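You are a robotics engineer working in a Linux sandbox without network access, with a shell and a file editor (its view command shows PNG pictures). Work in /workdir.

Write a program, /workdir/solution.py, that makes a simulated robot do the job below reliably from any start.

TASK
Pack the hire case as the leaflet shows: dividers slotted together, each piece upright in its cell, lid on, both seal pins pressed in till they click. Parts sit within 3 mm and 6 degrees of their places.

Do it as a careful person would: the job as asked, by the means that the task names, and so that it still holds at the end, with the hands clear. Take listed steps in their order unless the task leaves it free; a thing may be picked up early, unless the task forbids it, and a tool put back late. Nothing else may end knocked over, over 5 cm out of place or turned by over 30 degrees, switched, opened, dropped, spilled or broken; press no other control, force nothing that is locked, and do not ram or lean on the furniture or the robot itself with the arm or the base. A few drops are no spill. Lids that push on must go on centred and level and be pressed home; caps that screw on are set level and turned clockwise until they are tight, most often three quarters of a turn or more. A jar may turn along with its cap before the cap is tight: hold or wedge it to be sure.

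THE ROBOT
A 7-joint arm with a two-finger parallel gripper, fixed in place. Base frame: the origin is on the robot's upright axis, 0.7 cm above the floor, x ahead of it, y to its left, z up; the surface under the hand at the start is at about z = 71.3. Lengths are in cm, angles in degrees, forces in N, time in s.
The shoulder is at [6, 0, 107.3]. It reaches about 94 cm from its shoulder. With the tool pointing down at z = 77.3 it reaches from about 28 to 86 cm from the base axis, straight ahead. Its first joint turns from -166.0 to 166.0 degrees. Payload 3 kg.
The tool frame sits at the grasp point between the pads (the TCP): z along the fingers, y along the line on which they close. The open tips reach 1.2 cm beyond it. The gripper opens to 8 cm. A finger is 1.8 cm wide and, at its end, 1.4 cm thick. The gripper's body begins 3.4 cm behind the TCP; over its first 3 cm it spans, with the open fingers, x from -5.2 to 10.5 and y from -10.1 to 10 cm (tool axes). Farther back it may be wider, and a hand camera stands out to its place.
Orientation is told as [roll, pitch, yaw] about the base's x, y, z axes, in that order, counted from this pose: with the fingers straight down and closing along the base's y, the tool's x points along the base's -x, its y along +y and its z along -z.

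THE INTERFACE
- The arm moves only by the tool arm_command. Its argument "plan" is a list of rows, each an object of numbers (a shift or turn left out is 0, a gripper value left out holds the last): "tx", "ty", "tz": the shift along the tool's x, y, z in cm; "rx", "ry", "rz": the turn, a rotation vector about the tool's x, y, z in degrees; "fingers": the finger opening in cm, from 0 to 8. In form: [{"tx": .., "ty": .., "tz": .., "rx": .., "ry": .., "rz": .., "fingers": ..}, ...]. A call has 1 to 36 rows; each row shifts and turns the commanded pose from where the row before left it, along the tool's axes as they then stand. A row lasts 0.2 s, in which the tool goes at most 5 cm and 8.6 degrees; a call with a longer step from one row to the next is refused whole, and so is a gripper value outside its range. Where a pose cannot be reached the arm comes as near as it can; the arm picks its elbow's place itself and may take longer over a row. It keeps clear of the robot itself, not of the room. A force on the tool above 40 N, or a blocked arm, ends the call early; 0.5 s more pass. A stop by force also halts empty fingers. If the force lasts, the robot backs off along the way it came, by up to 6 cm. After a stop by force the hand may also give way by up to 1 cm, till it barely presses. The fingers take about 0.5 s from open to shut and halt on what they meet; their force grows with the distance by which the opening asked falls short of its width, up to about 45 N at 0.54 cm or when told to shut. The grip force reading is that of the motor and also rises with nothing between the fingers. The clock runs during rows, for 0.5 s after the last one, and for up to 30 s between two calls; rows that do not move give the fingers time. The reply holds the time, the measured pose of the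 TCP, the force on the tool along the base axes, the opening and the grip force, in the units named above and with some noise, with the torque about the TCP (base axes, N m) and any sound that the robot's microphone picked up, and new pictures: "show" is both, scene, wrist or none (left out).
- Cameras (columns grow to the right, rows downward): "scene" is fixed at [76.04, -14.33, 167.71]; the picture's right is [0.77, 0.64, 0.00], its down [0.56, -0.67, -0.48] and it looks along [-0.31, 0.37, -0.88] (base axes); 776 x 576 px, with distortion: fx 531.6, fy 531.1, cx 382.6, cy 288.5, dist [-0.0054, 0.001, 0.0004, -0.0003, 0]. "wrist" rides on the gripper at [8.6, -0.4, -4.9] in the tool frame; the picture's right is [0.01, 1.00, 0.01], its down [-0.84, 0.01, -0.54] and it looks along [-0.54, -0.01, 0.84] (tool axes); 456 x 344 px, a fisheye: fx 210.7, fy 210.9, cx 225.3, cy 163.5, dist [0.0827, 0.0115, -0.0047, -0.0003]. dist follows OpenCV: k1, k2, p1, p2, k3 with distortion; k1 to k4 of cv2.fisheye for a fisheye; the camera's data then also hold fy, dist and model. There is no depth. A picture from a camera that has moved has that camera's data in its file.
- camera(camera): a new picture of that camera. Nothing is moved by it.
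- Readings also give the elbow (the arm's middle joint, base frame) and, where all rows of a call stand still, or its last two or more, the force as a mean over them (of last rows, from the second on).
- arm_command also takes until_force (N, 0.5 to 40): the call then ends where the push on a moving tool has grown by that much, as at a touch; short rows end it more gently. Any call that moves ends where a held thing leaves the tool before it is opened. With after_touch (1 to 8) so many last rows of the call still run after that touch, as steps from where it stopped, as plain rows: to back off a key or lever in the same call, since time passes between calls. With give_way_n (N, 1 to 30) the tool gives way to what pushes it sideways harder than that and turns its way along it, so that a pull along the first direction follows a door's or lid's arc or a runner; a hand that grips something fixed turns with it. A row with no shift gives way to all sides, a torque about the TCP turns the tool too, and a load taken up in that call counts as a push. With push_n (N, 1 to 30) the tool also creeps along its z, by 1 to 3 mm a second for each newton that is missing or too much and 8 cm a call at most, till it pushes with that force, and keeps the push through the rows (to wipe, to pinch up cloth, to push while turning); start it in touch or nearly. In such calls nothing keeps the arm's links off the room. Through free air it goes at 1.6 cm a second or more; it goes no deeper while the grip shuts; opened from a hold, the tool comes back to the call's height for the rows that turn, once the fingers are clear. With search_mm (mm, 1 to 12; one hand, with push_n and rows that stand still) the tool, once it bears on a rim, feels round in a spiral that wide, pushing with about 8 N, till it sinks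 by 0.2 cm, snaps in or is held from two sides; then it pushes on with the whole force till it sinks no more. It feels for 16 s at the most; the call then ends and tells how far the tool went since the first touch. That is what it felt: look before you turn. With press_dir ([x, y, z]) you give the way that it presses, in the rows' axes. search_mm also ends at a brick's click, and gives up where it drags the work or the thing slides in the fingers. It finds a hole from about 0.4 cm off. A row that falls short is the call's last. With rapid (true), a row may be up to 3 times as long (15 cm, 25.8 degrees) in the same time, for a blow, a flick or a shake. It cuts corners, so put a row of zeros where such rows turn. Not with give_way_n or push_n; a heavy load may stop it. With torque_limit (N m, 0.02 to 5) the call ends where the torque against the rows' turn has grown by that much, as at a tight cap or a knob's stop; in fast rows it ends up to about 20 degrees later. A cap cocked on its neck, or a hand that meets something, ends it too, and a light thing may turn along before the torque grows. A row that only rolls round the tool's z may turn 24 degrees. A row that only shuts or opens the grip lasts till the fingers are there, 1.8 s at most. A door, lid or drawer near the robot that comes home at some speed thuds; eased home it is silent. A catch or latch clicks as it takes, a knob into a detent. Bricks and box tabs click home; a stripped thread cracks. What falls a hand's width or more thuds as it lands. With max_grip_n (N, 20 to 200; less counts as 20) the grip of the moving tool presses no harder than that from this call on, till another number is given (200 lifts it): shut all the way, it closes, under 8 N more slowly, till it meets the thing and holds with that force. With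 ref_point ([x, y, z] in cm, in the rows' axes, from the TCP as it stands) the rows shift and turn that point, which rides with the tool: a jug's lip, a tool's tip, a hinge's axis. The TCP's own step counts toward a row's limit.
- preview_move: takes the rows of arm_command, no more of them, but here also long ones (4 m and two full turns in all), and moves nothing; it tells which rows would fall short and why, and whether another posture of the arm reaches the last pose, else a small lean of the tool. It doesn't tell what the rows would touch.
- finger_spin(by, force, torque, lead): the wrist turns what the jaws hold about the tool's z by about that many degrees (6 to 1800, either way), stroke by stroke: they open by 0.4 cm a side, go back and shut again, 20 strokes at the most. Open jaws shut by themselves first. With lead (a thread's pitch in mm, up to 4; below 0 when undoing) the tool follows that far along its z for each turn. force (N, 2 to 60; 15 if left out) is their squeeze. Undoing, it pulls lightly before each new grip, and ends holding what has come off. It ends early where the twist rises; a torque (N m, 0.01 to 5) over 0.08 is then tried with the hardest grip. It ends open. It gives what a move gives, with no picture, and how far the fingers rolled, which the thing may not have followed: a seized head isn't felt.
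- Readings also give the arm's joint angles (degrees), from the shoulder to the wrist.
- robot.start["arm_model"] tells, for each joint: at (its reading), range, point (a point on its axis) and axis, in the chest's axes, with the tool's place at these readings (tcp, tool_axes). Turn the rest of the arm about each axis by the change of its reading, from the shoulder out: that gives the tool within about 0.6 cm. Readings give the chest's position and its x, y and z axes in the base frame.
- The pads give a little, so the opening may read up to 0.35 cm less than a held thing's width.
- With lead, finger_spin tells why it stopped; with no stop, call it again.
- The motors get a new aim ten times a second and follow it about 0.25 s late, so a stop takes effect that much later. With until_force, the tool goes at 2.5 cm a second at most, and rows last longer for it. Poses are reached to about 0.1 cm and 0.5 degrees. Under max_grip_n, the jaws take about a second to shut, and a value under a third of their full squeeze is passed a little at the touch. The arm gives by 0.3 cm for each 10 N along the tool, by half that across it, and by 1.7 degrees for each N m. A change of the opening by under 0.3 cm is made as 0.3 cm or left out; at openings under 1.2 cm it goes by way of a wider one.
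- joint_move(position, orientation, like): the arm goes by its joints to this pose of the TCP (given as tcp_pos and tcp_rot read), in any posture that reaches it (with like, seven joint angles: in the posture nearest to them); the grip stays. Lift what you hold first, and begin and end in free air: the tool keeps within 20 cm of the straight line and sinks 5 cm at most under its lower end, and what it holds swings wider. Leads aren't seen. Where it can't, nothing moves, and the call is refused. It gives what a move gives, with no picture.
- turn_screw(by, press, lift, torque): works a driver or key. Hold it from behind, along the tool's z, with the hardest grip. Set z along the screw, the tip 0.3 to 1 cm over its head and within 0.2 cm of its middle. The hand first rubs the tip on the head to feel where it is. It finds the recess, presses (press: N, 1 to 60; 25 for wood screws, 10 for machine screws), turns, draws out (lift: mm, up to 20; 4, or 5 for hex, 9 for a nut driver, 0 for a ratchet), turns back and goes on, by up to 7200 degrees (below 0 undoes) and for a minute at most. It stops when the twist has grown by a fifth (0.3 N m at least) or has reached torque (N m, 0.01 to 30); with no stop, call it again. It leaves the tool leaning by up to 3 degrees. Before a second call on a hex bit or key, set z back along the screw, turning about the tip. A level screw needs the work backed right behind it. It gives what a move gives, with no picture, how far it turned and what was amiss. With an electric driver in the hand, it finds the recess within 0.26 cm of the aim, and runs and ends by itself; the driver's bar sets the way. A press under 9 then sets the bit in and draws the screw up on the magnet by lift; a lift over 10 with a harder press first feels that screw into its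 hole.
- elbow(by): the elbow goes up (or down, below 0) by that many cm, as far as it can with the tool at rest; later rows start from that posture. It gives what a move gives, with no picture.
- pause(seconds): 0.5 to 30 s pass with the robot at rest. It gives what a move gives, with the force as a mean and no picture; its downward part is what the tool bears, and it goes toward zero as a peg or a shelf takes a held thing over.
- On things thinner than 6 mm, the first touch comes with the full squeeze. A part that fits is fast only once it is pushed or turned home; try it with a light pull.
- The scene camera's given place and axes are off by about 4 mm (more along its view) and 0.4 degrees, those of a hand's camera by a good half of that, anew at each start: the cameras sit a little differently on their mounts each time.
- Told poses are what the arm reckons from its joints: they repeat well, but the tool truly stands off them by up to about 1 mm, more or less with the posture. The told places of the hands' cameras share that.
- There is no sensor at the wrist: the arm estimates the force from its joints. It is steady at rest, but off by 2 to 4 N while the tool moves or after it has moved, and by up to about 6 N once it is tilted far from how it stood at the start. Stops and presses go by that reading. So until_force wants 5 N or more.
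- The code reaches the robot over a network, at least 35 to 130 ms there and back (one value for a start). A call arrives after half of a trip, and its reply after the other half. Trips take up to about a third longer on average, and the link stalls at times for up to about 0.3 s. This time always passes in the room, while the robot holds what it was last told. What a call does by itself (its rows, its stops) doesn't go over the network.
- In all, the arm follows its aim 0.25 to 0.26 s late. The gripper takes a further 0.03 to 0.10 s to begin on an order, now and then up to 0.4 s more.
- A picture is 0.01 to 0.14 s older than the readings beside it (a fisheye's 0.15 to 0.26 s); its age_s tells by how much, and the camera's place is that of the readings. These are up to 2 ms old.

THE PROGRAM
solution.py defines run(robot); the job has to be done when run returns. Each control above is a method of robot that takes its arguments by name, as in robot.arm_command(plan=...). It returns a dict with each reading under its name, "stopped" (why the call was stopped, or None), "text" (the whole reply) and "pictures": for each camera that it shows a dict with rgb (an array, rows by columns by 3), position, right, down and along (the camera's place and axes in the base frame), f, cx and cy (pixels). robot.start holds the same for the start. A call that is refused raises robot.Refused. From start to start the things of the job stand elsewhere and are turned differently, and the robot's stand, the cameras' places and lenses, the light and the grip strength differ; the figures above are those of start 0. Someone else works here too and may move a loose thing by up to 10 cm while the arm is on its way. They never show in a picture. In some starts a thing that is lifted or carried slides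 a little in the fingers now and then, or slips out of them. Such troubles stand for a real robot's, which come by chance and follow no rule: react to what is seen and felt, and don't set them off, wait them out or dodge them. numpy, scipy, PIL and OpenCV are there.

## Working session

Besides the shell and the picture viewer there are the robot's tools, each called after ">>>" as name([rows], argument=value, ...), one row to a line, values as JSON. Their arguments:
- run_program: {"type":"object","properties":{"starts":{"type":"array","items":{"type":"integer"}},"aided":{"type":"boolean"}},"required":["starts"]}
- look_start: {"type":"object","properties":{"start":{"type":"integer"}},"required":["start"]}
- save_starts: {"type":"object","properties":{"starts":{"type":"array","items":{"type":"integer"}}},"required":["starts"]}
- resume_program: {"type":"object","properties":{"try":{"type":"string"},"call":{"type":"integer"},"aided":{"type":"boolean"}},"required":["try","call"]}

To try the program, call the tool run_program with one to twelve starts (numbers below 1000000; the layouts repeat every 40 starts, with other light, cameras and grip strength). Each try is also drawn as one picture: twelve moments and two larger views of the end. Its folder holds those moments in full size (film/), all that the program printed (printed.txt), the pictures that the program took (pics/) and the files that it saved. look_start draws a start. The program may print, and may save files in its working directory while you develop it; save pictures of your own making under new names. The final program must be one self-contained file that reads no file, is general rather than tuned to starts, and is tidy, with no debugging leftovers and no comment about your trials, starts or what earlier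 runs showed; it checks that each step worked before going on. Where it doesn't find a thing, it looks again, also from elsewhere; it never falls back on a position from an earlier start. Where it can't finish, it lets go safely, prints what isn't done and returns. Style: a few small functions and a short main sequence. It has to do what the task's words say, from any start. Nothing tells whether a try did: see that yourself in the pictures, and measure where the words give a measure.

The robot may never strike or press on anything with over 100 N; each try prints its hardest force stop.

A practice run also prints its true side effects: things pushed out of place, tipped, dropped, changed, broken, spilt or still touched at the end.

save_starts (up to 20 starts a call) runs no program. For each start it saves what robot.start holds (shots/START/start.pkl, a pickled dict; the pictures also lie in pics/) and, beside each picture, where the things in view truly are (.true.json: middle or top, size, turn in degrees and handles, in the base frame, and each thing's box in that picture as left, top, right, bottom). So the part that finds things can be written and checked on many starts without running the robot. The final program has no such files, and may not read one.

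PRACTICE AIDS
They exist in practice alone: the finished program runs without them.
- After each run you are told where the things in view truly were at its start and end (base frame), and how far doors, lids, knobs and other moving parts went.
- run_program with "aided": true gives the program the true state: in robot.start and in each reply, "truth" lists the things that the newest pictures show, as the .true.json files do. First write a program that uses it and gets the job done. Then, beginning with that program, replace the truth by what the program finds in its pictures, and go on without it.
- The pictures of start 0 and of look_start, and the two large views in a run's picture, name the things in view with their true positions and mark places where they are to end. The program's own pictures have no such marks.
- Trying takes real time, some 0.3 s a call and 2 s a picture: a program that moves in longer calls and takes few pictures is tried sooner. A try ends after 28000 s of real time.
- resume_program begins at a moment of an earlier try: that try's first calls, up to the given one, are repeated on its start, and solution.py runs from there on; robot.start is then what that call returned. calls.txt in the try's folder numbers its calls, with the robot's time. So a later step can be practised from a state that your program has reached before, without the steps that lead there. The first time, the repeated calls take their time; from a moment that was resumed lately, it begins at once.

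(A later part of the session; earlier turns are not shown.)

```bash
cd /workdir && cat src/e_bench.py src/f_case.py src/g_dividers.py
```

```text
# ---------------------------------------------------------------- keeping clear of things

TRAVEL_HEIGHT = 15.0


@dataclass
class Grasp:
    frame: Pose         # the thing's pose
    grip: Pose          # the tool's pose in that frame
    width: float
    slack: float        # by how much the fingers open wider
    cost: float = 0.0
    thing: object = None

    @property
    def pose(self):
        return self.frame @ self.grip

    @property
    def opening(self):
        return self.width + self.slack


def hand_boxes(opening):
    """The hand as boxes in the tool's frame, by their ranges in x, y and z; the fingers' come first."""
    inner = opening / 2
    finger = [(0.9, FINGER_THICKNESS, (-0.5, TIP)), (1.0, 1.8, (-1.2, -0.5)), (1.1, 2.3, (-2, -1.2)), (1.1, 2.7, (-3.7, -2))]
    boxes = [[(-half, half), sorted([side * inner, side * (inner + thick)]), zs]
             for half, thick, zs in finger for side in (-1, 1)]
    return np.array(boxes + [[(-2.2, 2.2), (-10.1, 10.1), (-5, -3.6)], [(-3.2, 3.2), (-10.1, 10.1), (-11, -5)],
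                             [(-5.3, 11.4), (-2.5, 2.5), (-11, -5.1)], [(-5.5, 5.5), (-5.5, 5.5), (-28, -11)]])


def gaps(pose, opening, cloud, ground):
    """How far each finger and the hand's body, which is given extra room, stay off the points and the ground."""
    boxes = hand_boxes(opening)
    points = pose.local(cloud[norm(cloud - pose([0, 0, -8])) < 23])
    out = np.abs(points[:, None] - boxes.mean(2)) - np.ptp(boxes, axis=2) / 2
    lowest = pose.p[2] + np.sum(np.min(boxes * pose.R[2, :, None], 2), 1)
    free = np.minimum(np.min(norm(out.clip(0)) + out.max(2).clip(None, 0), 0, initial=9.0), 4 * (lowest - ground))
    return np.array([free[:8:2].min(), free[1:8:2].min(), free[8:].min() - 0.3])


def block_cloud(x, y, z):
    """Points on the sides and the top of a block that stands round the origin."""
    xs, ys = (np.linspace(-half, half, int(half / 0.3) + 2) for half in (x, y))
    top = grid(xs, ys, z)
    border = np.vstack([top[0], top[-1], top[:, 0], top[:, -1]])
    return np.vstack([top[::2, ::2].reshape(-1, 3)] + [border - drop * Z for drop in np.arange(0, z, 1.4)])


def cup_cloud(cup, scale):
    height = cup.kind.height
    rings = [ring(CUP_RADIUS, z, 24) for z in np.linspace(0.5, height, 5)] + [ring(1.0, height, 6)]
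    return cup.pose(scale * np.vstack(rings))


class Bench:
    """What is known of the things on the table, and the moves that keep clear of them."""

    def __init__(self, robot):
        self.arm = Arm(robot)
        self.scale = 1.0
        self.mat = self.case = self.leaflet = self.lid = None
        self.dividers, self.cups = [], []       # those that aren't packed yet
        self.packed = set()                     # the kinds and cells of the cups in the case
        self.held = None                        # the grasp of what is in the hand
        self.pins, self.holders = [], []

    def obstacles(self):
        scale, parts = self.scale, [np.zeros((0, 3))]
        parts += [foot + scale * ring(HOLDER_RADIUS, z, 12) for foot in self.holders for z in (0.8, 1.6, HOLDER_HEIGHT)]
        parts += [pin(solid) for pin in self.pins for solid in pin_solids(scale)]
        if self.case:
            parts += [self.case(scale * block_cloud(*size)) for size in (RIM, LEDGE, LUG)]
        if self.lid:
            parts += [self.lid(scale * block_cloud(*size)) for size in (LID, HANDLE, (*LUG[:2], TAB_THICKNESS))]
        if self.leaflet:
            width, height = LEAFLET_SIZE
            parts += [self.leaflet(grid(np.arange(-1.5, width + 2) - width / 2, np.arange(height), 0.5).reshape(-1, 3))]
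        parts += [d.pose(scale * block_cloud(d.length / 2, WALL / 2, DIVIDER_HEIGHT)) for d in self.dividers]
        cups = self.cups + [Cup(kind, self.at(x, y, FLOOR)) for kind, x, y in self.packed]
        return np.vstack(parts + [cup_cloud(cup, scale) for cup in cups])

    def ground(self, point):
        return on_ground(point, self.mat, self.scale)

    def at(self, x, y, z=0.0, yaw=0.0):
        """A pose that is given in the case's frame and in nominal lengths."""
        return self.case.nudged([*self.scale * np.array([x, y, z]), 0, 0, yaw])

    def route(self, pose):
        """The lowest way to the pose on which the hand stays clear."""
        cloud = self.obstacles()
        cloud = cloud[cloud[:, 2] > self.mat.p[2] + TRAVEL_HEIGHT - 6]
        for height in self.mat.p[2] + TRAVEL_HEIGHT + np.array([0, 5, 10, 16]):
            poses = self.arm.route(pose, height)
            if all(gaps(step, 8, cloud, 0).min() > 1 for step in poses if step.p[2] > height - 0.1):
                break
        return poses

    def go(self, pose, fingers=None):
        self.arm.follow(self.route(pose), fingers)

    def look_from(self, pose, fingers=None):
        self.arm.follow(self.route(pose) + [pose] * 2, fingers, show="wrist")
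        return self.arm.view()

    def look_at(self, target, distance, yaw=0, slant=4):
        """A view of the target, with the fingers out of the way; the yaw counts from the arm's heading."""
        cloud, fingers = self.obstacles(), None if self.held else 8
        for pose in self.arm.vantages(target, distance, yaw, slant):
            if strain(pose) < 1.2 and gaps(pose, 8, cloud, self.mat.p[2] + 7).min() > 2:
                return self.look_from(pose, fingers)
        return self.look_from(within_reach(Pose(target + 28 * Z, hand(outward(target)))), fingers)

    def choose(self, grasps, room):
        """The cheapest grasp that the arm can reach; less than room round the hand counts against it."""
        cloud, rated = self.obstacles(), []
        for cost, grasp in sorted(((g.cost + strain(g.pose), g) for g in grasps), key=lambda pair: pair[0]):
            if cost == np.inf or len(rated) >= 12 and cost > rated[11][0]:
                break
            free = gaps(grasp.pose, grasp.opening, cloud, self.ground(grasp.pose.p)[2])
            if free.min() > 0.05:
                cost += 3 * np.sum(np.clip(1 - free / room, 0, 1) ** 2)
                rated = sorted(rated + [(cost, grasp)], key=lambda pair: pair[0])
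        for _, grasp in rated[:12]:
            if self.arm.can_follow(self.route(grasp.pose)):
                return grasp
        raise Trouble("the hand has no room")

    def above(self, pose, height=TRAVEL_HEIGHT):
        return within_reach(pose.shifted((self.mat.p[2] + height - pose.p[2]) * Z))

    def lower(self, pose):
        """Feels its way down to the pose, making up for the arm's lag on the last stretch."""
        arm = self.arm
        if not arm.feel(pose.shifted(2 * Z)):
            return False
        return arm.feel(pose.shifted(0.7 * flat(arm.aim.p - arm.pose.p)), step=0.3)

    def take(self, grasp):
        """Goes down on a thing from above and closes on it."""
        arm = self.arm
        if not self.lower(grasp.pose) and arm.pose.p[2] > grasp.pose.p[2] + 0.35:
            raise Trouble("something is in the hand's way")
        self.held = grasp
        arm.close_on(grasp.width)
        if not self.holding() or arm.opening > 1.1 * grasp.width + 0.15:
            raise Trouble("the fingers missed")
        error = grasp.pose.inverse() @ arm.pose
        kept = Pose(error.p * [1, 0, 1], turn(turn_vector(error.R) * Y))    # the pads square up the rest
        self.held = replace(grasp, grip=grasp.grip @ kept)

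    def holding(self):
        return self.arm.opening > squeeze(self.held.width) + 0.1

    def load(self):
        """The pose of the thing in the hand."""
        return self.arm.pose @ self.held.grip.inverse()

    def set_down(self, place, gap=0.4, force=6):
        """Lowers the thing in the hand until it rests. Returns how far over its place that is."""
        if self.lower((place @ self.held.grip).shifted(gap * Z)):
            self.arm.sink(gap + 0.8, force, 0.15)
        print("  down", place.local(self.load().p), turn_vector(place.R.T @ self.load().R), self.arm.opening)  #D
        return self.load().p[2] - place.p[2]

    def release(self, slack=1.2):
        width, self.held = max(self.held.width, self.arm.opening), None
        self.arm.grip(width + min(slack, 0.4), width + slack)
        self.arm.shift(3 * Z)

    def let_go(self):
        """Puts what is still in the hand back where it came from, and raises the hand."""
        if self.held and self.holding() and norm(self.arm.pose.p - self.held.pose.p) > 0.5:
            self.go(self.above(self.held.pose, 12))
            self.set_down(self.held.frame)
        if self.held:
            self.release(self.held.slack)
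        self.go(self.above(self.arm.aim, max(TRAVEL_HEIGHT, self.arm.aim.p[2] - self.mat.p[2])))

    def track_case(self, views):
        """Updates the case's pose; where the views don't show it at its place, looks for it from higher up."""
        model = case_model(self.scale)
        fit = refine(views, self.case, model, (0.3, 0.3, 0, 0, 0, 1), (5, 3, 2))
        if norm(fit.pose.p - self.case.p) > 0.12 or fit.support < 0.45: print("  track", self.case.local(fit.pose.p), round(fit.pose.yaw - self.case.yaw, 2), round(fit.support, 2))  #D
        if fit.support < 0.35:
            views = views + [self.look_at(self.case.p, 36), self.look_at(self.case.p, 28, 90)]
            fit = best_fit(views, [self.case, spot_case(views[-2:], self.case)], model, (1, 1, 0, 0, 0, 3), (8, 5, 3, 2))
        if fit.support < 0.35:
            raise Trouble("the case isn't to be seen")
        self.case = fit.pose


# ---------------------------------------------------------------- step 1: the case

def locate_mat(bench):
    """Finds the mat in the scene camera's picture or, failing that, in views from the hand."""
    arm = bench.arm
    scene = View(arm.robot.camera(camera="scene")["pictures"]["scene"])
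    views = [scene]
    for azimuth in (60, 20, -20, -60):
        bench.mat = spot_mat(views, ROUGH_WORK_HEIGHT)
        if bench.mat:
            return scene
        high = from_polar([azimuth, 50, ROUGH_WORK_HEIGHT + 40, 0, 0, 0])
        arm.follow(arm.route(high, high.p[2]) + [high] * 2, show="wrist")
        views.append(arm.view())
    raise Trouble("the mat isn't to be seen")


def study_case(bench):
    """Measures the case from all sides, which also tells how the hand's camera sits, and feels its floor."""
    arm, model, mount_doubt = bench.arm, case_model(1), (0.2, 0.2, 0.3, 0.3, 0.3, 0.3)
    scene = locate_mat(bench)
    views = [bench.look_at(bench.mat.p, 40, slant=12)]
    bench.mat = spot_mat([scene, *views], ROUGH_WORK_HEIGHT) or bench.mat
    case = refine(views, spot_case(views, bench.mat), model, (1, 1, 1, 0, 0, 3), (6, 4, 2)).pose
    behind = [bench.look_at(bench.mat([12 * side, 26, 8]), 40, 25 * side, 40) for side in (1, -1)]
    bench.leaflet = find_leaflet([scene, *views, *behind], bench.mat)
    for distance, yaw, slant in ((27, -90, 5), (24, 0, 20), (27, 90, 5), (24, 170, 20)):
        views.append(bench.look_at(case([0, 0, 4]), distance, yaw, slant))
    fit = refine(views, case, model, (1, 1, 2, 0, 0, 3, 0.04, *mount_doubt), (8, 5, 3, 2))
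    print("case", fit.pose.p, fit.growth, fit.support, arm.mount, "leaflet", fit.pose.local(bench.leaflet.p))  #D
    if fit.support < 0.5:
        arm.mount[:] = 0
        raise Trouble("the case isn't to be seen")
    views += [bench.look_at(fit.pose([13 * side, 0, 4]), 15, -90 * side) for side in (-1, 1)]
    bench.go(Pose(fit.pose([0, 0, 8]), hand(outward(fit.pose.p))), fingers=0)
    if arm.sink(5.5, step=0.5) or not arm.sink(2.5):
        raise Trouble("the case's floor isn't where it seemed to be")
    case = fit.pose.shifted((arm.pose.p[2] - TIP - FLOOR - fit.pose.p[2]) * Z)
    print("floor", case.p - fit.pose.p, arm.reply["ft_force"])  #D
    arm.shift(7 * Z, 1.5)
    final = refine(views, case, case_model(fit.growth), (0.3, 0.3, 0, 0, 0, 1, 0.01, *mount_doubt), (3, 2, 2))
    bench.case, bench.scale = final.pose, fit.growth * final.growth
    bench.mat = fit_mat(views[:5], bench.mat.shifted((case.p[2] - bench.mat.p[2]) * Z), bench.scale)
    print("case", bench.case.p, bench.scale, final.support, arm.mount, "mat", bench.case.local(bench.mat.p))  #D
    _pk.dump((bench.case.p, bench.case.R, bench.scale, arm.mount), open("cal.pkl", "wb"))  #D


# ---------------------------------------------------------------- step 2: the dividers

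DIVIDER_PLACES = [(LONG, 0, 3, 0), (LONG, 0, -3, 0), (SHORT, 0, 0, 90), (SHORT, -6, 0, 90), (SHORT, 6, 0, 90)]
STORE_X = -30.0         # the end of the mat on which the lid and the dividers are laid out


def survey_store(bench):
    views = [bench.look_at(bench.at(STORE_X, y).p, distance) for y, distance in ((4, 28), (-11, 23), (-19, 23))]
    bench.lid = find_lid(views[:2], bench.at(STORE_X, 4), bench.scale).pose
    bench.dividers = find_dividers(views[1:], bench.at(STORE_X, -14), bench.scale)
    print("store", bench.case.local(bench.lid.p), [(d.length, bench.case.local(d.pose.p)[:2], round(d.support, 2)) for d in bench.dividers])  #D


def divider_grasps(divider, scale):
    """Grasps of the top edge: best near the middle, worst where the fingers can't follow it into the case."""
    end = scale * divider.length / 2
    for x in np.r_[0, np.arange(end + 0.3, 0.5, -0.3)]:
        at_slot = abs(wrap(x - end, scale * CELL) - scale * WALL) < 1.5
        hindered = x > end - 2.2 or at_slot and divider.length == SHORT
        cost = x / 8 + 2 * hindered + at_slot + 2 * max(x + FINGER_WIDTH / 2 - end, 0)
        height = scale * DIVIDER_HEIGHT + TIP - (1.2 if hindered else 1.8)
        for side, yaw, slack in product((1, -1), (0, 180), (1.3, 0.7, 0.45)):
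            grip = Pose(np.array([side * x, 0, height]), hand(yaw))
            yield Grasp(divider.pose, grip, WALL, slack, cost + 0.3 / slack, divider)


def take_divider(bench, length):
    """Picks a divider out of its clips after a close look along it."""
    if not any(divider.length == length for divider in bench.dividers):
        survey_store(bench)
    dividers = [divider for divider in bench.dividers if divider.length == length]
    if not dividers:
        raise Trouble("no such divider stands ready")
    grasp = bench.choose([grasp for divider in dividers for grasp in divider_grasps(divider, bench.scale)], 0.6)
    over = Pose(grasp.frame([0, 0, 16]), grasp.pose.R).nudged([-6, 0, 0, 0, 0, 0])
    view = bench.look_from(within_reach(over), fingers=8)
    fit = refine([view], grasp.frame, divider_model(length, bench.scale), (0.3, 0.2, 0, 0, 0, 1), (4, 2))
    print("divider", length, "grasp", grasp.grip.p, grasp.opening, "relook", grasp.frame.local(fit.pose.p), round(fit.support, 2))  #D
    if fit.support < 0.5:
        raise Trouble("the divider has moved")
    grasp.frame = fit.pose
    bench.go(bench.above(grasp.pose, 9), fingers=grasp.opening)
    bench.take(grasp)
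    bench.dividers.remove(grasp.thing)
    bench.arm.shift(3 * Z, 0.5)


def way_in(place, length, scale):
    """A divider's poses on its way past the rim: one corner dips in, moves up to the wall, and the other follows."""
    corner, rim = scale * length / 2, scale * (RIM[2] - FLOOR)
    steps = ((-0.25, 0.8, 4), (-0.25, -0.5, 4), (0.05, -0.5, 4), (0.05, -0.35, 0), (0, -0.7, 0))
    return [place.nudged([corner + x, 0, rim + z, 0, tilt, 0]) @ Pose(-corner * X) for x, z, tilt in steps]


def insert_divider(bench, length, x, y, yaw):
    """Lowers the divider in the hand into the case. Returns how far over its place it came to rest."""
    arm, grip = bench.arm, bench.held.grip
    yaw = min((yaw, yaw + 180), key=lambda angle: strain(bench.at(x, y, FLOOR, angle) @ grip))
    bench.track_case([bench.look_from(Pose(bench.case([0, 0, 17]), bench.at(x, y, 0, yaw).R @ grip.R))])
    place = bench.at(x, y, FLOOR, yaw)
    first, *others = [pose @ grip for pose in way_in(place, length, bench.scale)]
    bench.go(first.shifted(3 * Z))
    bench.lower(first)
    lag = flat(arm.aim.p - first.p)
    for pose in others:
        if not arm.feel(pose.shifted(lag), 6, 0.25): print("  caught", place.local(bench.load().p))  #D
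    arm.sink(RIM[2])
    print("  down", place.local(bench.load().p), turn_vector(place.R.T @ bench.load().R), arm.opening)  #D
    return bench.load().p[2] - place.p[2]


def bring_divider(bench, length, x, y, yaw):
    take_divider(bench, length)
    if not any(insert_divider(bench, length, x, y, yaw) < 1.7 for _ in range(2)):
        raise Trouble("the divider doesn't go in")
    bench.release()


def divider_is_in(bench, length, x, y, yaw):
    """Looks at a divider's place from above and from the side, and presses it down where it stands proud."""
    top = bench.at(x, y, FLOOR + DIVIDER_HEIGHT, yaw)
    facing = wrap(top.yaw + 90 - outward(top.p) - 45, 180) + 45
    views = [bench.look_at(top.p, 19, facing, slant) for slant in (3, 32)]
    bench.track_case(views)
    place = bench.at(x, y, FLOOR, yaw)
    fit = best_fit(views, [place.shifted(z * Z) for z in (0, 0.8, 1.6)], divider_model(length, bench.scale),
                   (0.2, 0.2, 0.5, 0, 3, 1), (5, 3, 2))
    print("  seen", place.local(fit.pose.p), turn_vector(place.R.T @ fit.pose.R), round(fit.support, 2))  #D
    return fit.support > 0.5


def pack_dividers(bench):
    for place in DIVIDER_PLACES:
        persist(bench, bring_divider, divider_is_in, *place)
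```

```bash
cd /workdir && cat src/h_cups.py src/i_lid.py src/j_pins.py src/z_main.py; cat dev/t.py dev/harness.py dev/mk.sh dev/sub.py
```

```text
# ---------------------------------------------------------------- step 3: the pieces

CUP_PLACES = ([(VOTIVE, x, 0) for x in (-9, -3, 3, 9)] + [(SHOT, x, y) for y in (6, -6) for x in (-3, 3)]
              + [(POT, x, y) for y in (6, -6) for x in (-9, 9)])
TABLE_SPOTS = ((-8, -17), (14, -17), (36, -17), (36, 6), (16, 8), (-8, 8))


def survey_cups(bench):
    views = [bench.look_at(bench.at(x, y).p, 27) for x, y in TABLE_SPOTS]
    feet = bench.case(grid(np.arange(-24, 54, 0.45), np.arange(-29, 26, 0.45), -0.2))
    cups = [cup for cup in find_cups(views, feet, bench.mat, bench.scale)
            if outside(*bench.case.local(cup.pose.p)[:2], bench.scale * RIM) > 1]
    bench.cups = []
    for cup in cups:
        kinds = [other.kind for other in bench.cups] + [kind for kind, _, _ in bench.packed]
        if kinds.count(cup.kind) < 4:
            bench.cups.append(cup)
    print("cups", [(c.kind.name[:2], *bench.case.local(c.pose.p)[:2].round(1).tolist(), round(lean(c.pose)), round(float(c.support), 2)) for c in cups])  #D


def cup_grasps(cup, scale):
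    """Grasps of the part that stands out of the case; a leaning hand reaches farther."""
    lowest = scale * (RIM[2] - FLOOR) + 0.25
    for pitch in (0, 15, -15, 28, -28, 40, 50):
        height = lowest + TIP * np.cos(np.radians(pitch)) + FINGER_WIDTH / 2 * np.sin(np.radians(abs(pitch)))
        for yaw, slack in product(range(0, 360, 15), (2.6, 1.0)):
            yield Grasp(cup.pose, Pose(height * Z, hand(yaw, pitch)), 2 * scale * CUP_RADIUS, slack, abs(pitch) / 12, cup)


def take_cup(bench, kind):
    """Picks the handiest cup of a kind after a close look."""
    if not any(cup.kind is kind for cup in bench.cups):
        survey_cups(bench)
    cups = [cup for cup in bench.cups if cup.kind is kind]
    if not cups:
        raise Trouble(f"no {kind.name} stands ready")
    grasp = bench.choose([grasp for cup in cups for grasp in cup_grasps(cup, bench.scale)], 1.2)
    view = bench.look_from(bench.above(grasp.pose, 13), fingers=grasp.opening)
    fit = refine([view], grasp.frame, cup_model(kind, bench.scale), (0.3, 0.3), (5, 3, 2))
    print(kind.name, bench.case.local(grasp.frame.p), round(lean(grasp.frame)), "grasp", polar(grasp.pose)[[1, 3, 4, 5]].round(), grasp.slack, "relook", (fit.pose.p - grasp.frame.p)[:2], round(fit.support, 2))  #D
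    if fit.support < 0.35 or norm(fit.pose.p - grasp.frame.p) > 0.6:
        raise Trouble(f"the {kind.name} has moved")
    bench.take(replace(grasp, frame=fit.pose))
    bench.cups.remove(grasp.thing)
    bench.arm.shift(2 * Z)


def diagonal(bench, grasp, foot):
    """The grasp, moved to a cup in a cell and turned so that the fingers come between its neighbours."""
    across = heading(grasp.grip.R[:, 1]) - bench.case.yaw
    frames = [Pose(foot + 0.3 * Z, turn((yaw - across) * Z)) for yaw in (45, 135, 225, 315)]
    best = bench.choose([replace(grasp, frame=frame, slack=1.2) for frame in frames], 1.0)
    return replace(best, frame=Pose(foot, best.frame.R))


def bring_cup(bench, kind, x, y):
    take_cup(bench, kind)
    put = diagonal(bench, bench.held, bench.at(x, y, FLOOR).p)
    bench.look_from(bench.above(put.pose, 13))
    if bench.set_down(put.frame) > 2:
        raise Trouble(f"the {kind.name} doesn't go into its cell")
    bench.release()


def cup_is_in(bench, kind, x, y):
    """Looks into a cell and centres the cup that stands there."""
    for tolerance in (0.17, 0.17, 0.2, 0.23, 0.28):
        view = bench.look_at(bench.at(x, y, kind.height).p, 14, polar(bench.arm.aim)[3], 0)
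        bench.track_case([view])
        cell = bench.at(x, y, FLOOR)
        guesses = [cell] + [cell.shifted(0.45 * towards(yaw)) for yaw in range(0, 360, 60)]
        fit = best_fit([view], guesses, mouth_model(kind, bench.scale), (0.3, 0.3), (4, 3, 2))
        print("  seen", cell.local(fit.pose.p)[:2], round(fit.support, 2))  #D
        if fit.support < 0.58:
            return False
        bench.packed.add((kind, x, y))
        if norm(fit.pose.p - cell.p) < tolerance:
            return True
        grasp = diagonal(bench, next(cup_grasps(Cup(kind, fit.pose), bench.scale)), fit.pose.p)
        bench.go(grasp.pose.shifted(4 * Z), fingers=grasp.opening)
        bench.take(grasp)
        bench.set_down(Pose(cell.p, grasp.frame.R))
        bench.release()
    raise Trouble(f"the {kind.name} doesn't stay in the middle of its cell")


def pack_cups(bench):
    for place in CUP_PLACES:
        persist(bench, bring_cup, cup_is_in, *place)


# ---------------------------------------------------------------- step 4: the lid

def lid_grasps(lid, scale):
    """Grasps of the handle by its sides or, less good, by its ends."""
    for yaw, pitch in product((0, 90, 180, 270), (0, 12, -12, 24, 36)):
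        grip = Pose((scale * (LID[2] + 0.5) + TIP) * Z, hand(yaw, pitch))
        by_ends = yaw in (90, 270)
        yield Grasp(lid, grip, 2 * scale * HANDLE[0 if by_ends else 1], 2.4, abs(pitch) / 12 + 4 * by_ends)


def take_lid(bench):
    """Lifts the lid by its handle, first drawing its tab out from under the case's ledge."""
    arm, scale = bench.arm, bench.scale
    area = Pose(flat(bench.lid.p) + bench.mat.p[2] * Z)
    views = [bench.look_at(area([0, 0, 4]), distance, yaw) for distance, yaw in ((32, 70), (25, 0))]
    fit = find_lid(views, area, scale)
    print("lid", bench.case.local(fit.pose.p), round(wrap(fit.pose.yaw - bench.case.yaw, 180)), round(lean(fit.pose), 1), round(fit.support, 2))  #D
    if fit.support < 0.4:
        raise Trouble("the lid isn't to be seen")
    bench.lid = fit.pose
    grasp = bench.choose(lid_grasps(fit.pose, scale), 0.3)
    views.append(bench.look_from(bench.above(grasp.pose, 15), fingers=8))
    fit = refine(views, fit.pose, lid_model(scale), (0.3, 0.3, 0.1, 0.5, 0.5, 1), (3, 2))
    if refine(views[-1:], fit.pose, lid_model(scale), (0.1, 0.1), (2,)).support < 0.4:
        raise Trouble("the lid has moved")
    bench.go(bench.above(grasp.pose, 11), fingers=grasp.opening)
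    bench.take(replace(grasp, frame=fit.pose))
    for step in (0.8 * Z, 3 * unit(flat(fit.pose.p - bench.case.p)), 4 * Z):
        arm.feel(within_reach(arm.aim.shifted(step)), 10)
    bench.go(bench.above(arm.aim, 20))


def bring_lid(bench):
    bench.track_case([bench.look_at(bench.case([0, 0, 4]), 22, yaw) for yaw in (-80, 80)])
    take_lid(bench)
    places = [bench.at(0, 0, LEDGE[2], yaw) for yaw in (0, 180)]
    place = min(places, key=lambda place: abs(wrap(place.yaw - bench.load().yaw)) / 90 + strain(place @ bench.held.grip))
    seated = place @ bench.held.grip
    bench.look_from(bench.above(seated, 20))
    bench.go(seated.shifted(7 * Z))
    if bench.set_down(place, 1.6, 12) > 0.7:
        raise Trouble("the lid doesn't go on")
    bench.release(2.4)


def lid_is_on(bench):
    place = bench.at(0, 0, LEDGE[2])
    views = [bench.look_at(bench.case([0, 0, 6]), 22, yaw) for yaw in (90, 0)]
    fit = refine(views, place, lid_model(bench.scale), (0.3, 0.3, 0.3, 2, 2, 1), (5, 3, 2))
    print("  lid on", place.local(fit.pose.p), turn_vector(place.R.T @ fit.pose.R), round(fit.support, 2))  #D
    if fit.support > 0.55:
        bench.lid = fit.pose
    return fit.support > 0.55 and norm(fit.pose.p - place.p) < 0.5 and lean(fit.pose) < 1.8


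def close_case(bench):
    persist(bench, bring_lid, lid_is_on)


# ---------------------------------------------------------------- step 5: the pins

PIN_SLANT = 50.0        # of the hand as it picks up a lying pin, so that it can then stand it up
TAB_TOP = LUG[2] + TAB_THICKNESS
PIN_SPOTS = ((-8, -17), (14, -17), (-30, -17), (-8, 10), (16, 8), (36, 6), (36, -17), (-30, 6))


def pin_grip(slant):
    """The tool's pose on a pin's head, in the pin's frame; a slant leans the hand over the head's end."""
    return Pose(np.array([0.5 + abs(slant) / 500, 0, 0.75 + slant / 140]), lying(X, 0).R.T @ hand(0, slant))


def pin_grasps(pin, scale):
    """Grasps of a loose pin from all sides, each centred on what comes between the pads."""
    points = pin(np.vstack(pin_solids(scale) + [ring(SHANK_RADIUS, z, 6) for z in np.arange(-2, 0, 0.3)]))
    head = pin([0, 0, 0.6])
    for aside, pitch in product(range(0, 360, 15), (0, 15, -15, 30)):
        yaw = heading(pin.R[:, 2]) + aside
        x, y, _ = Pose(head, turn(yaw * Z)).local(points).T
        low, high = np.percentile(y[np.abs(x) < FINGER_WIDTH / 2 + 0.2], [0, 100])
        pose = Pose(head + (low + high) / 2 * towards(yaw + 90) + (0.5 + abs(pitch) / 150) * Z, hand(yaw, pitch))
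        cost = abs(wrap(aside, 90)) / 20 + abs(wrap(aside, 180)) / 60 + abs(pitch) / 20
        for slack in (1.6, 0.8):
            yield Grasp(pin, pin.inverse() @ pose, high - low, slack, cost)


def examine_pin(bench, head):
    """The pose of the pin whose head is near the point, from two close views, or None."""
    views = [bench.look_at(head, 18, yaw, 14) for yaw in (-20, 100)]
    spots = red_spots(views, head + grid(*[np.arange(-4, 4, 0.2)] * 2))
    if not len(spots):
        return None
    fit = fit_pin(views, min(spots, key=lambda spot: norm(spot - head)), bench.mat, bench.scale)
    print("pin", bench.case.local(fit.pose.p), round(wrap(heading(fit.pose.R[:, 2]) - bench.case.yaw)), round(lean(fit.pose)), round(fit.support, 2))  #D
    return fit.pose if fit.support > 0.45 else None


def search_pin(bench):
    """Looks over the table until it finds a loose pin."""
    for x, y in PIN_SPOTS:
        views = [bench.look_at(bench.at(x, y).p, 27)]
        bench.holders = bench.holders or find_holders(views, bench.mat, bench.scale)
        spots = red_spots(views, bench.at(x, y)(grid(*[np.arange(-17, 17, 0.25)] * 2, 1.0)))
        for head in spots[outside(*bench.case.local(spots).T[:2], bench.scale * LUG) > 1][:3]:
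            pin = examine_pin(bench, head)
            if pin:
                return pin
    raise Trouble("no loose pin is to be seen")


def lay_out_pin(bench):
    """Moves a pin to the cleared end of the mat, with its head towards the case. Returns the head's place."""
    bench.pins = [search_pin(bench)]
    grasp = bench.choose(pin_grasps(bench.pins[0], bench.scale), 0.6)
    print("  grasp", grasp.grip.p, polar(grasp.pose), round(grasp.width, 1), grasp.slack, round(grasp.cost, 1))  #D
    bench.go(bench.above(grasp.pose, 10), fingers=grasp.opening)
    bench.take(grasp)
    bench.pins = []
    bench.arm.shift(3 * Z)
    laid = lying(bench.at(30, -6, HEAD_RADIUS).p, bench.case.yaw + 180)
    bench.go(bench.above(laid @ bench.held.grip, 6))
    bench.set_down(laid)
    bench.release()
    return laid([0, 0, HEAD_HEIGHT / 2])


def take_pin(bench):
    pin = examine_pin(bench, lay_out_pin(bench))
    if not pin:
        raise Trouble("the pin isn't where it was laid")
    grasp = Grasp(pin, pin_grip(PIN_SLANT), 2 * bench.scale * HEAD_RADIUS, 3.0)
    view = bench.look_from(grasp.pose.shifted(5 * Z), fingers=grasp.opening)
    fit = refine([view], pin, pin_model(bench.scale), (0, 0.3, 0.3, 5), (5, 3, 2))
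    print("  relook", pin.local(fit.pose.p), turn_vector(pin.R.T @ fit.pose.R), round(fit.support, 2))  #D
    if fit.support < 0.5:
        raise Trouble("the pin has moved")
    bench.take(replace(grasp, frame=fit.pose))
    bench.arm.shift(3 * Z)


def bring_pin(bench, side):
    """Stands a pin in the hole of a tab, with the hand leaning away from the case."""
    take_pin(bench)
    seats = [(bench.at(side * HOLE_X, 0, TAB_TOP + 1, 90 - 90 * side + by), abs(by) / 30) for by in (0, 15, -15, 30, -30)]
    put = bench.choose([replace(bench.held, frame=seat, slack=0, cost=cost) for seat, cost in seats], 0.3)
    view = bench.look_from(put.pose.shifted(8 * Z))
    fit = refine([view], bench.load(), pin_model(bench.scale), (0.2, 0.05, 0.2, 1, 3), (5, 3, 2))
    print("  in hand", bench.load().local(fit.pose([0, 0, -2.3])) + 2.3 * Z, turn_vector(bench.load().R.T @ fit.pose.R), round(fit.support, 2), polar(put.pose))  #D
    if bench.set_down(put.frame.shifted(-bench.scale * Z), SHANK_LENGTH + 0.3, 9) > 1.2:
        raise Trouble("the pin doesn't go into its hole")
    bench.release(2)


def pin_is_in(bench, side):
    """Looks whether a pin stands in the tab, and presses it home with shut fingers."""
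    arm = bench.arm
    seat = bench.at(side * HOLE_X, 0, TAB_TOP, 90 - 90 * side)
    view = bench.look_at(seat.p, 16, wrap(seat.yaw + 180 - outward(seat.p) - 45) + 45 + 20 * -side, 25)
    fit = best_fit([view], [seat.shifted(z * Z) for z in (0, 0.8)], head_model(bench.scale), (0.2, 0.2, 0.4), (5, 3, 2))
    print("  seen", seat.local(fit.pose.p), round(fit.support, 2))  #D
    if fit.support < 0.5:
        return False
    home = min((seat @ Pose((bench.scale * HEAD_HEIGHT + TIP) * Z, hand(yaw)) for yaw in (0, 180)), key=strain)
    bench.go(home.shifted(5 * Z), fingers=0)
    bench.lower(home.shifted(1.4 * Z))
    arm.sink(2.8, 30, 0.15)
    clicked, left = "snap" in str(arm.reply.get("heard")), arm.pose.p[2] - home.p[2]
    print("  pressed", home.local(arm.pose.p), arm.reply.get("heard"), arm.reply["stopped"])  #D
    arm.shift(4 * Z)
    if not clicked and left > 0.15:
        raise Trouble("the pin doesn't click home")
    return left > -0.6


def seal_case(bench):
    for side in (-1, 1):
        persist(bench, bring_pin, pin_is_in, side)


# ---------------------------------------------------------------- the job

def persist(bench, bring, is_in, *place, tries=10):
    """Brings a part to its place until it is seen to be there. After trouble, it looks at everything afresh."""
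    missing, reason = True, "the part isn't seen in its place"
    for _ in range(tries):
        try:
            if missing:
                bring(bench, *place)
            if is_in(bench, *place):
                return
            missing = True
        except Trouble as trouble:
            print("TROUBLE", trouble)  #D
            missing, reason = False, trouble
            bench.let_go()
        bench.dividers, bench.cups, bench.pins = [], [], []
    raise Trouble(reason)


def run(robot):
    bench = Bench(robot)
    study_case(bench)
    pack_dividers(bench)
    pack_cups(bench)
    close_case(bench)
    seal_case(bench)
    bench.look_at(bench.case([0, 0, 4]), 30)
    print("DONE")  #D
import sys; sys.path.insert(0,'/workdir'); sys.path.insert(0,'/workdir/dev')
import pickle, glob, time, json
from sol import *
import sol
from vis0 import tile
np.set_printoptions(precision=3,suppress=True,linewidth=200)
def tool_of(o): return Pose(np.array(o['tcp_pos'],float),Rotation.from_euler('xyz',o['tcp_rot'],degrees=True).as_matrix()@DOWN)
def wv(o,mount): return View(o['pictures']['wrist'],mount,tool_of(o),o['width'])
def draw(view,ptsets,crop=None,size=450,cols=((0,255,255),(255,0,255),(0,0,255),(255,255,0)),text=None,gain=1.):
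    im=np.clip(view.data['rgb'][...,::-1]*float(gain),0,255).astype(np.uint8); qs=[view.project(np.reshape(p,(-1,3))) for p in ptsets]
    if crop is None: k=size/im.shape[1]; o=np.zeros(2); sh=(size,int(im.shape[0]*k))
    else:
        q=view.project(np.reshape(crop,(-1,3))) if crop is not True else np.vstack(qs)
        q=np.clip(q,0,[im.shape[1],im.shape[0]])
        lo,hi=q.min(0)-8,q.max(0)+8; w=(hi-lo).max(); o=(lo+hi)/2-w/2; k=size/w; sh=(size,size)
    out=cv2.warpAffine(im,np.array([[k,0,-k*o[0]],[0,k,-k*o[1]]]),sh,flags=cv2.INTER_CUBIC if k>=1 else cv2.INTER_LINEAR)
    for i,q in enumerate(qs):
        for x,y in (q-o)*k:
            if -9<x<3000 and -9<y<3000: cv2.circle(out,(int(round(x)),int(round(y))),1 if k>1.4 else 0,cols[i%len(cols)],-1)
    if text is not None: cv2.putText(out,str(text),(4,18),0,.6,(0,255,255),2)
    return out
def ray(view,px):
    r=least_squares(lambda d:view.project(view.camera(np.r_[d,1.]))-px,[0,0.]).x
    return view.camera.p,unit(view.camera.R@np.r_[r,1.])
def hit(view,px,z):
    c,d=ray(view,np.array(px,float)); return c+d*(z-c[2])/d[2]
def start0():
    L=pickle.load(open('/workdir/runs/004_start0/log.pkl','rb'))[1:]+pickle.load(open('/workdir/runs/005_start0/log.pkl','rb'))[1:15]
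    m=np.array([-0.069,-0.048,-0.259,-0.032,0.177,-0.19])
    h0,h1=np.array([34.16,42.076,71.92]),np.array([54.065,22.,71.92])
    return [wv(o,m) for o in L],Pose((h0+h1)/2,turn(heading(h1-h0)*Z))
def fitdims(vs,pose,d,fn,free=(0,1,2,5),spans=(5,3,2,2,2)):
    """fn(d)-> list of ('sil'|'line', points, contrast, n)"""
    d=np.array(d,float); free=list(free)
    for span in spans:
        M=[]
        for v in vs:
            for k,(kind,S,con,n) in enumerate(fn(d)):
                idx=np.arange(len(S))
                if kind=='sil': idx=cv2.convexHull(np.float32(v.project(pose(S))),None,True,False)[:,0]; idx=np.r_[idx,idx[0]]
                Wt=np.eye(len(S))[idx]
                way=np.r_[0,np.cumsum(norm(np.diff(S[idx],axis=0)))]; at=(np.arange(n)[:,None]+[.5,.52])*way[-1]/n
                W=np.stack([np.interp(at,way,c) for c in Wt.T],-1); E=W@S
                ok=v.shows(v.project(pose(E[:,0])))
                q,nn,st=find_edges(v,pose(E),con,span); ok&=st>.04
                M.append((v,k,W[ok,0],q[ok],nn[ok]))
        def ap(x):
            st=np.zeros(6); st[free]=x[:len(free)]; return pose.nudged(st),d+x[len(free):]
        def res(x):
            P,dd=ap(x); S=fn(dd)
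            return np.concatenate([((v.project(P(W@S[k][1]))-q)*n).sum(1) for v,k,W,q,n in M]+[x*.3])
        r=least_squares(res,np.zeros(len(free)+len(d)),loss='cauchy',f_scale=.2*span); pose,d=ap(r.x)
    return pose,d,np.median(abs(r.fun)),[[pose(W@fn(d)[k][1]) for v2,k,W,q,n in M if v2 is v] for v in vs]
import os
class Run:
        s.path=path=glob.glob('/workdir/runs/'+path)[0]; s.L=pickle.load(open(path+'/log.pkl','rb')); s.mount=np.zeros(6); s.k=int(path.split('start')[-1].split('_')[0])
        s.files={}
        for cam in ('wrist','scene'):
            fs=sorted(glob.glob(path+'/pics/*_%s.png'%cam),key=lambda f:int(f.split('/')[-1].split('_')[0]))
            idx=[i for i,l in enumerate(s.L) if cam in l[2]['pictures']]
            s.files[cam]=dict(zip(idx,fs[len(fs)-len(idx):]))
        s.idx=list(s.files['wrist']); s.cache={}
        s.truth=s.L[0][2].get('truth')
        if os.path.exists(path+'/cal.pkl'):
            p,R,s.scale,m=pickle.load(open(path+'/cal.pkl','rb')); s.case=Pose(p,R); s.mount[:]=m
    def view(s,i,cam='wrist'):
        if (i,cam) not in s.cache:
            o=s.L[i][2]; o['pictures'][cam]['rgb']=cv2.imread(s.files[cam][i])[...,::-1].copy()
            s.cache[i,cam]=wv(o,s.mount) if cam=='wrist' else View(o['pictures'][cam])
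        return s.cache[i,cam]
    @property
    def V(s): return [s.view(i) for i in s.idx]
    def things(s):
        T=[]
        for l in s.L:
            for t in l[2].get('truth') or []:
                if not any(u['name']==t['name'] and norm(np.subtract(u['centre'],t['centre']))<1 for u in T): T.append(t)
        return T
def ortho(views,frame,ur,vr,z,ppc=8):
    P=frame(grid(np.arange(*ur,1/ppc),np.arange(vr[1],vr[0],-1/ppc),z)); best=np.zeros(P.shape[:2]); out=np.zeros(P.shape,np.uint8)
    for v in views:
        q=v.project(P); w=v.shows(q)*(unit(v.camera.p-P)[...,2]); m=w>best; best[m]=w[m]; out[m]=sample(v.data['rgb'],q)[m][:,::-1]
    return out
def moves(r,th=.25):
    """prints changes of true things over the calls"""
    last={}
    for i,l in enumerate(r.L):
        o=l[2]
        if o.get('heard'): print(i,'heard',o['heard'],l[3][-40:])
        if o.get('stopped') and 'as much as' not in o['stopped']: print(i,'STOP',o['stopped'],l[3][-60:])
def calls(r,a,b):
    for i in range(a,min(b+1,len(r.L))):
        n,kw,o,st=r.L[i]
        if 'tcp_pos' in o: print(i,n[:4],len(kw.get('plan',[])),'/'.join(st.split('/')[-4:-1]),'t',o['clock'],r.case.local(np.array(o['tcp_pos'])).round(2),'F',o['ft_force'],'w',o['width'],(o['stopped'] or '')[:50],o.get('heard') or '','P' if o['pictures'] else '')


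# ---- dev harness
import pickle as _pk, traceback as _tb, sys as _sys, time as _time, builtins as _b
_LOG = []; _OUT = []
def print(*a):
    with np.printoptions(precision=2, suppress=True, linewidth=220):
        _OUT.append('[%d] ' % len(_LOG) + ' '.join(str(x) for x in a))
def _slim(o):
    o = dict(o); o['pictures'] = {k: {a: b for a, b in p.items() if a != 'rgb'} for k, p in (o.get('pictures') or {}).items()}
    return o
class _Spy:
    def __init__(s, r):
        s._r = r; s.start = r.start; s.Refused = r.Refused; _LOG.append(('start', {}, _slim(r.start), ''))
    def __getattr__(s, name):
        def call(**kw):
            o = getattr(s._r, name)(**kw)
            st = [f.name for f in _tb.extract_stack()]; st = st[st.index('run') + 2:-1]
            _LOG.append((name, kw, _slim(o), '/'.join(st)))
            return o
        return call
_run = run
def run(robot):
    t0 = _time.process_time()
    try:
        _run(_Spy(robot))
    except Exception:
        _OUT.append(_tb.format_exc()); _b.print(_OUT[-1][-500:])
    finally:
        _OUT.append('cpu %.0f calls %d pics %d' % (_time.process_time() - t0, len(_LOG), sum(len(l[2]['pictures']) for l in _LOG)))
        _pk.dump(_LOG, open('log.pkl', 'wb')); open('out.txt', 'w').write('\n'.join(_OUT) + '\n'); _b.print(_OUT[-1])
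#!/bin/bash
# mk.sh [extra files] : builds sol.py and solution.py
cd /workdir; cat src/*.py > sol.py; cat sol.py "$@" > solution.py; python3 -m py_compile solution.py
def sub(p,a,b,n=1):
    p='/workdir/src/'+p if '/' not in p else p
    s=open(p).read(); assert a in s,(p,a); open(p,'w').write(s.replace(a,b,n))
def cut(p,a,b,new):
    """replaces from a up to (not including) b; b None = the end"""
    p='/workdir/src/'+p; s=open(p).read(); i=s.index(a); j=len(s) if b is None else s.index(b,i+1); open(p,'w').write(s[:i]+new+s[j:])
```

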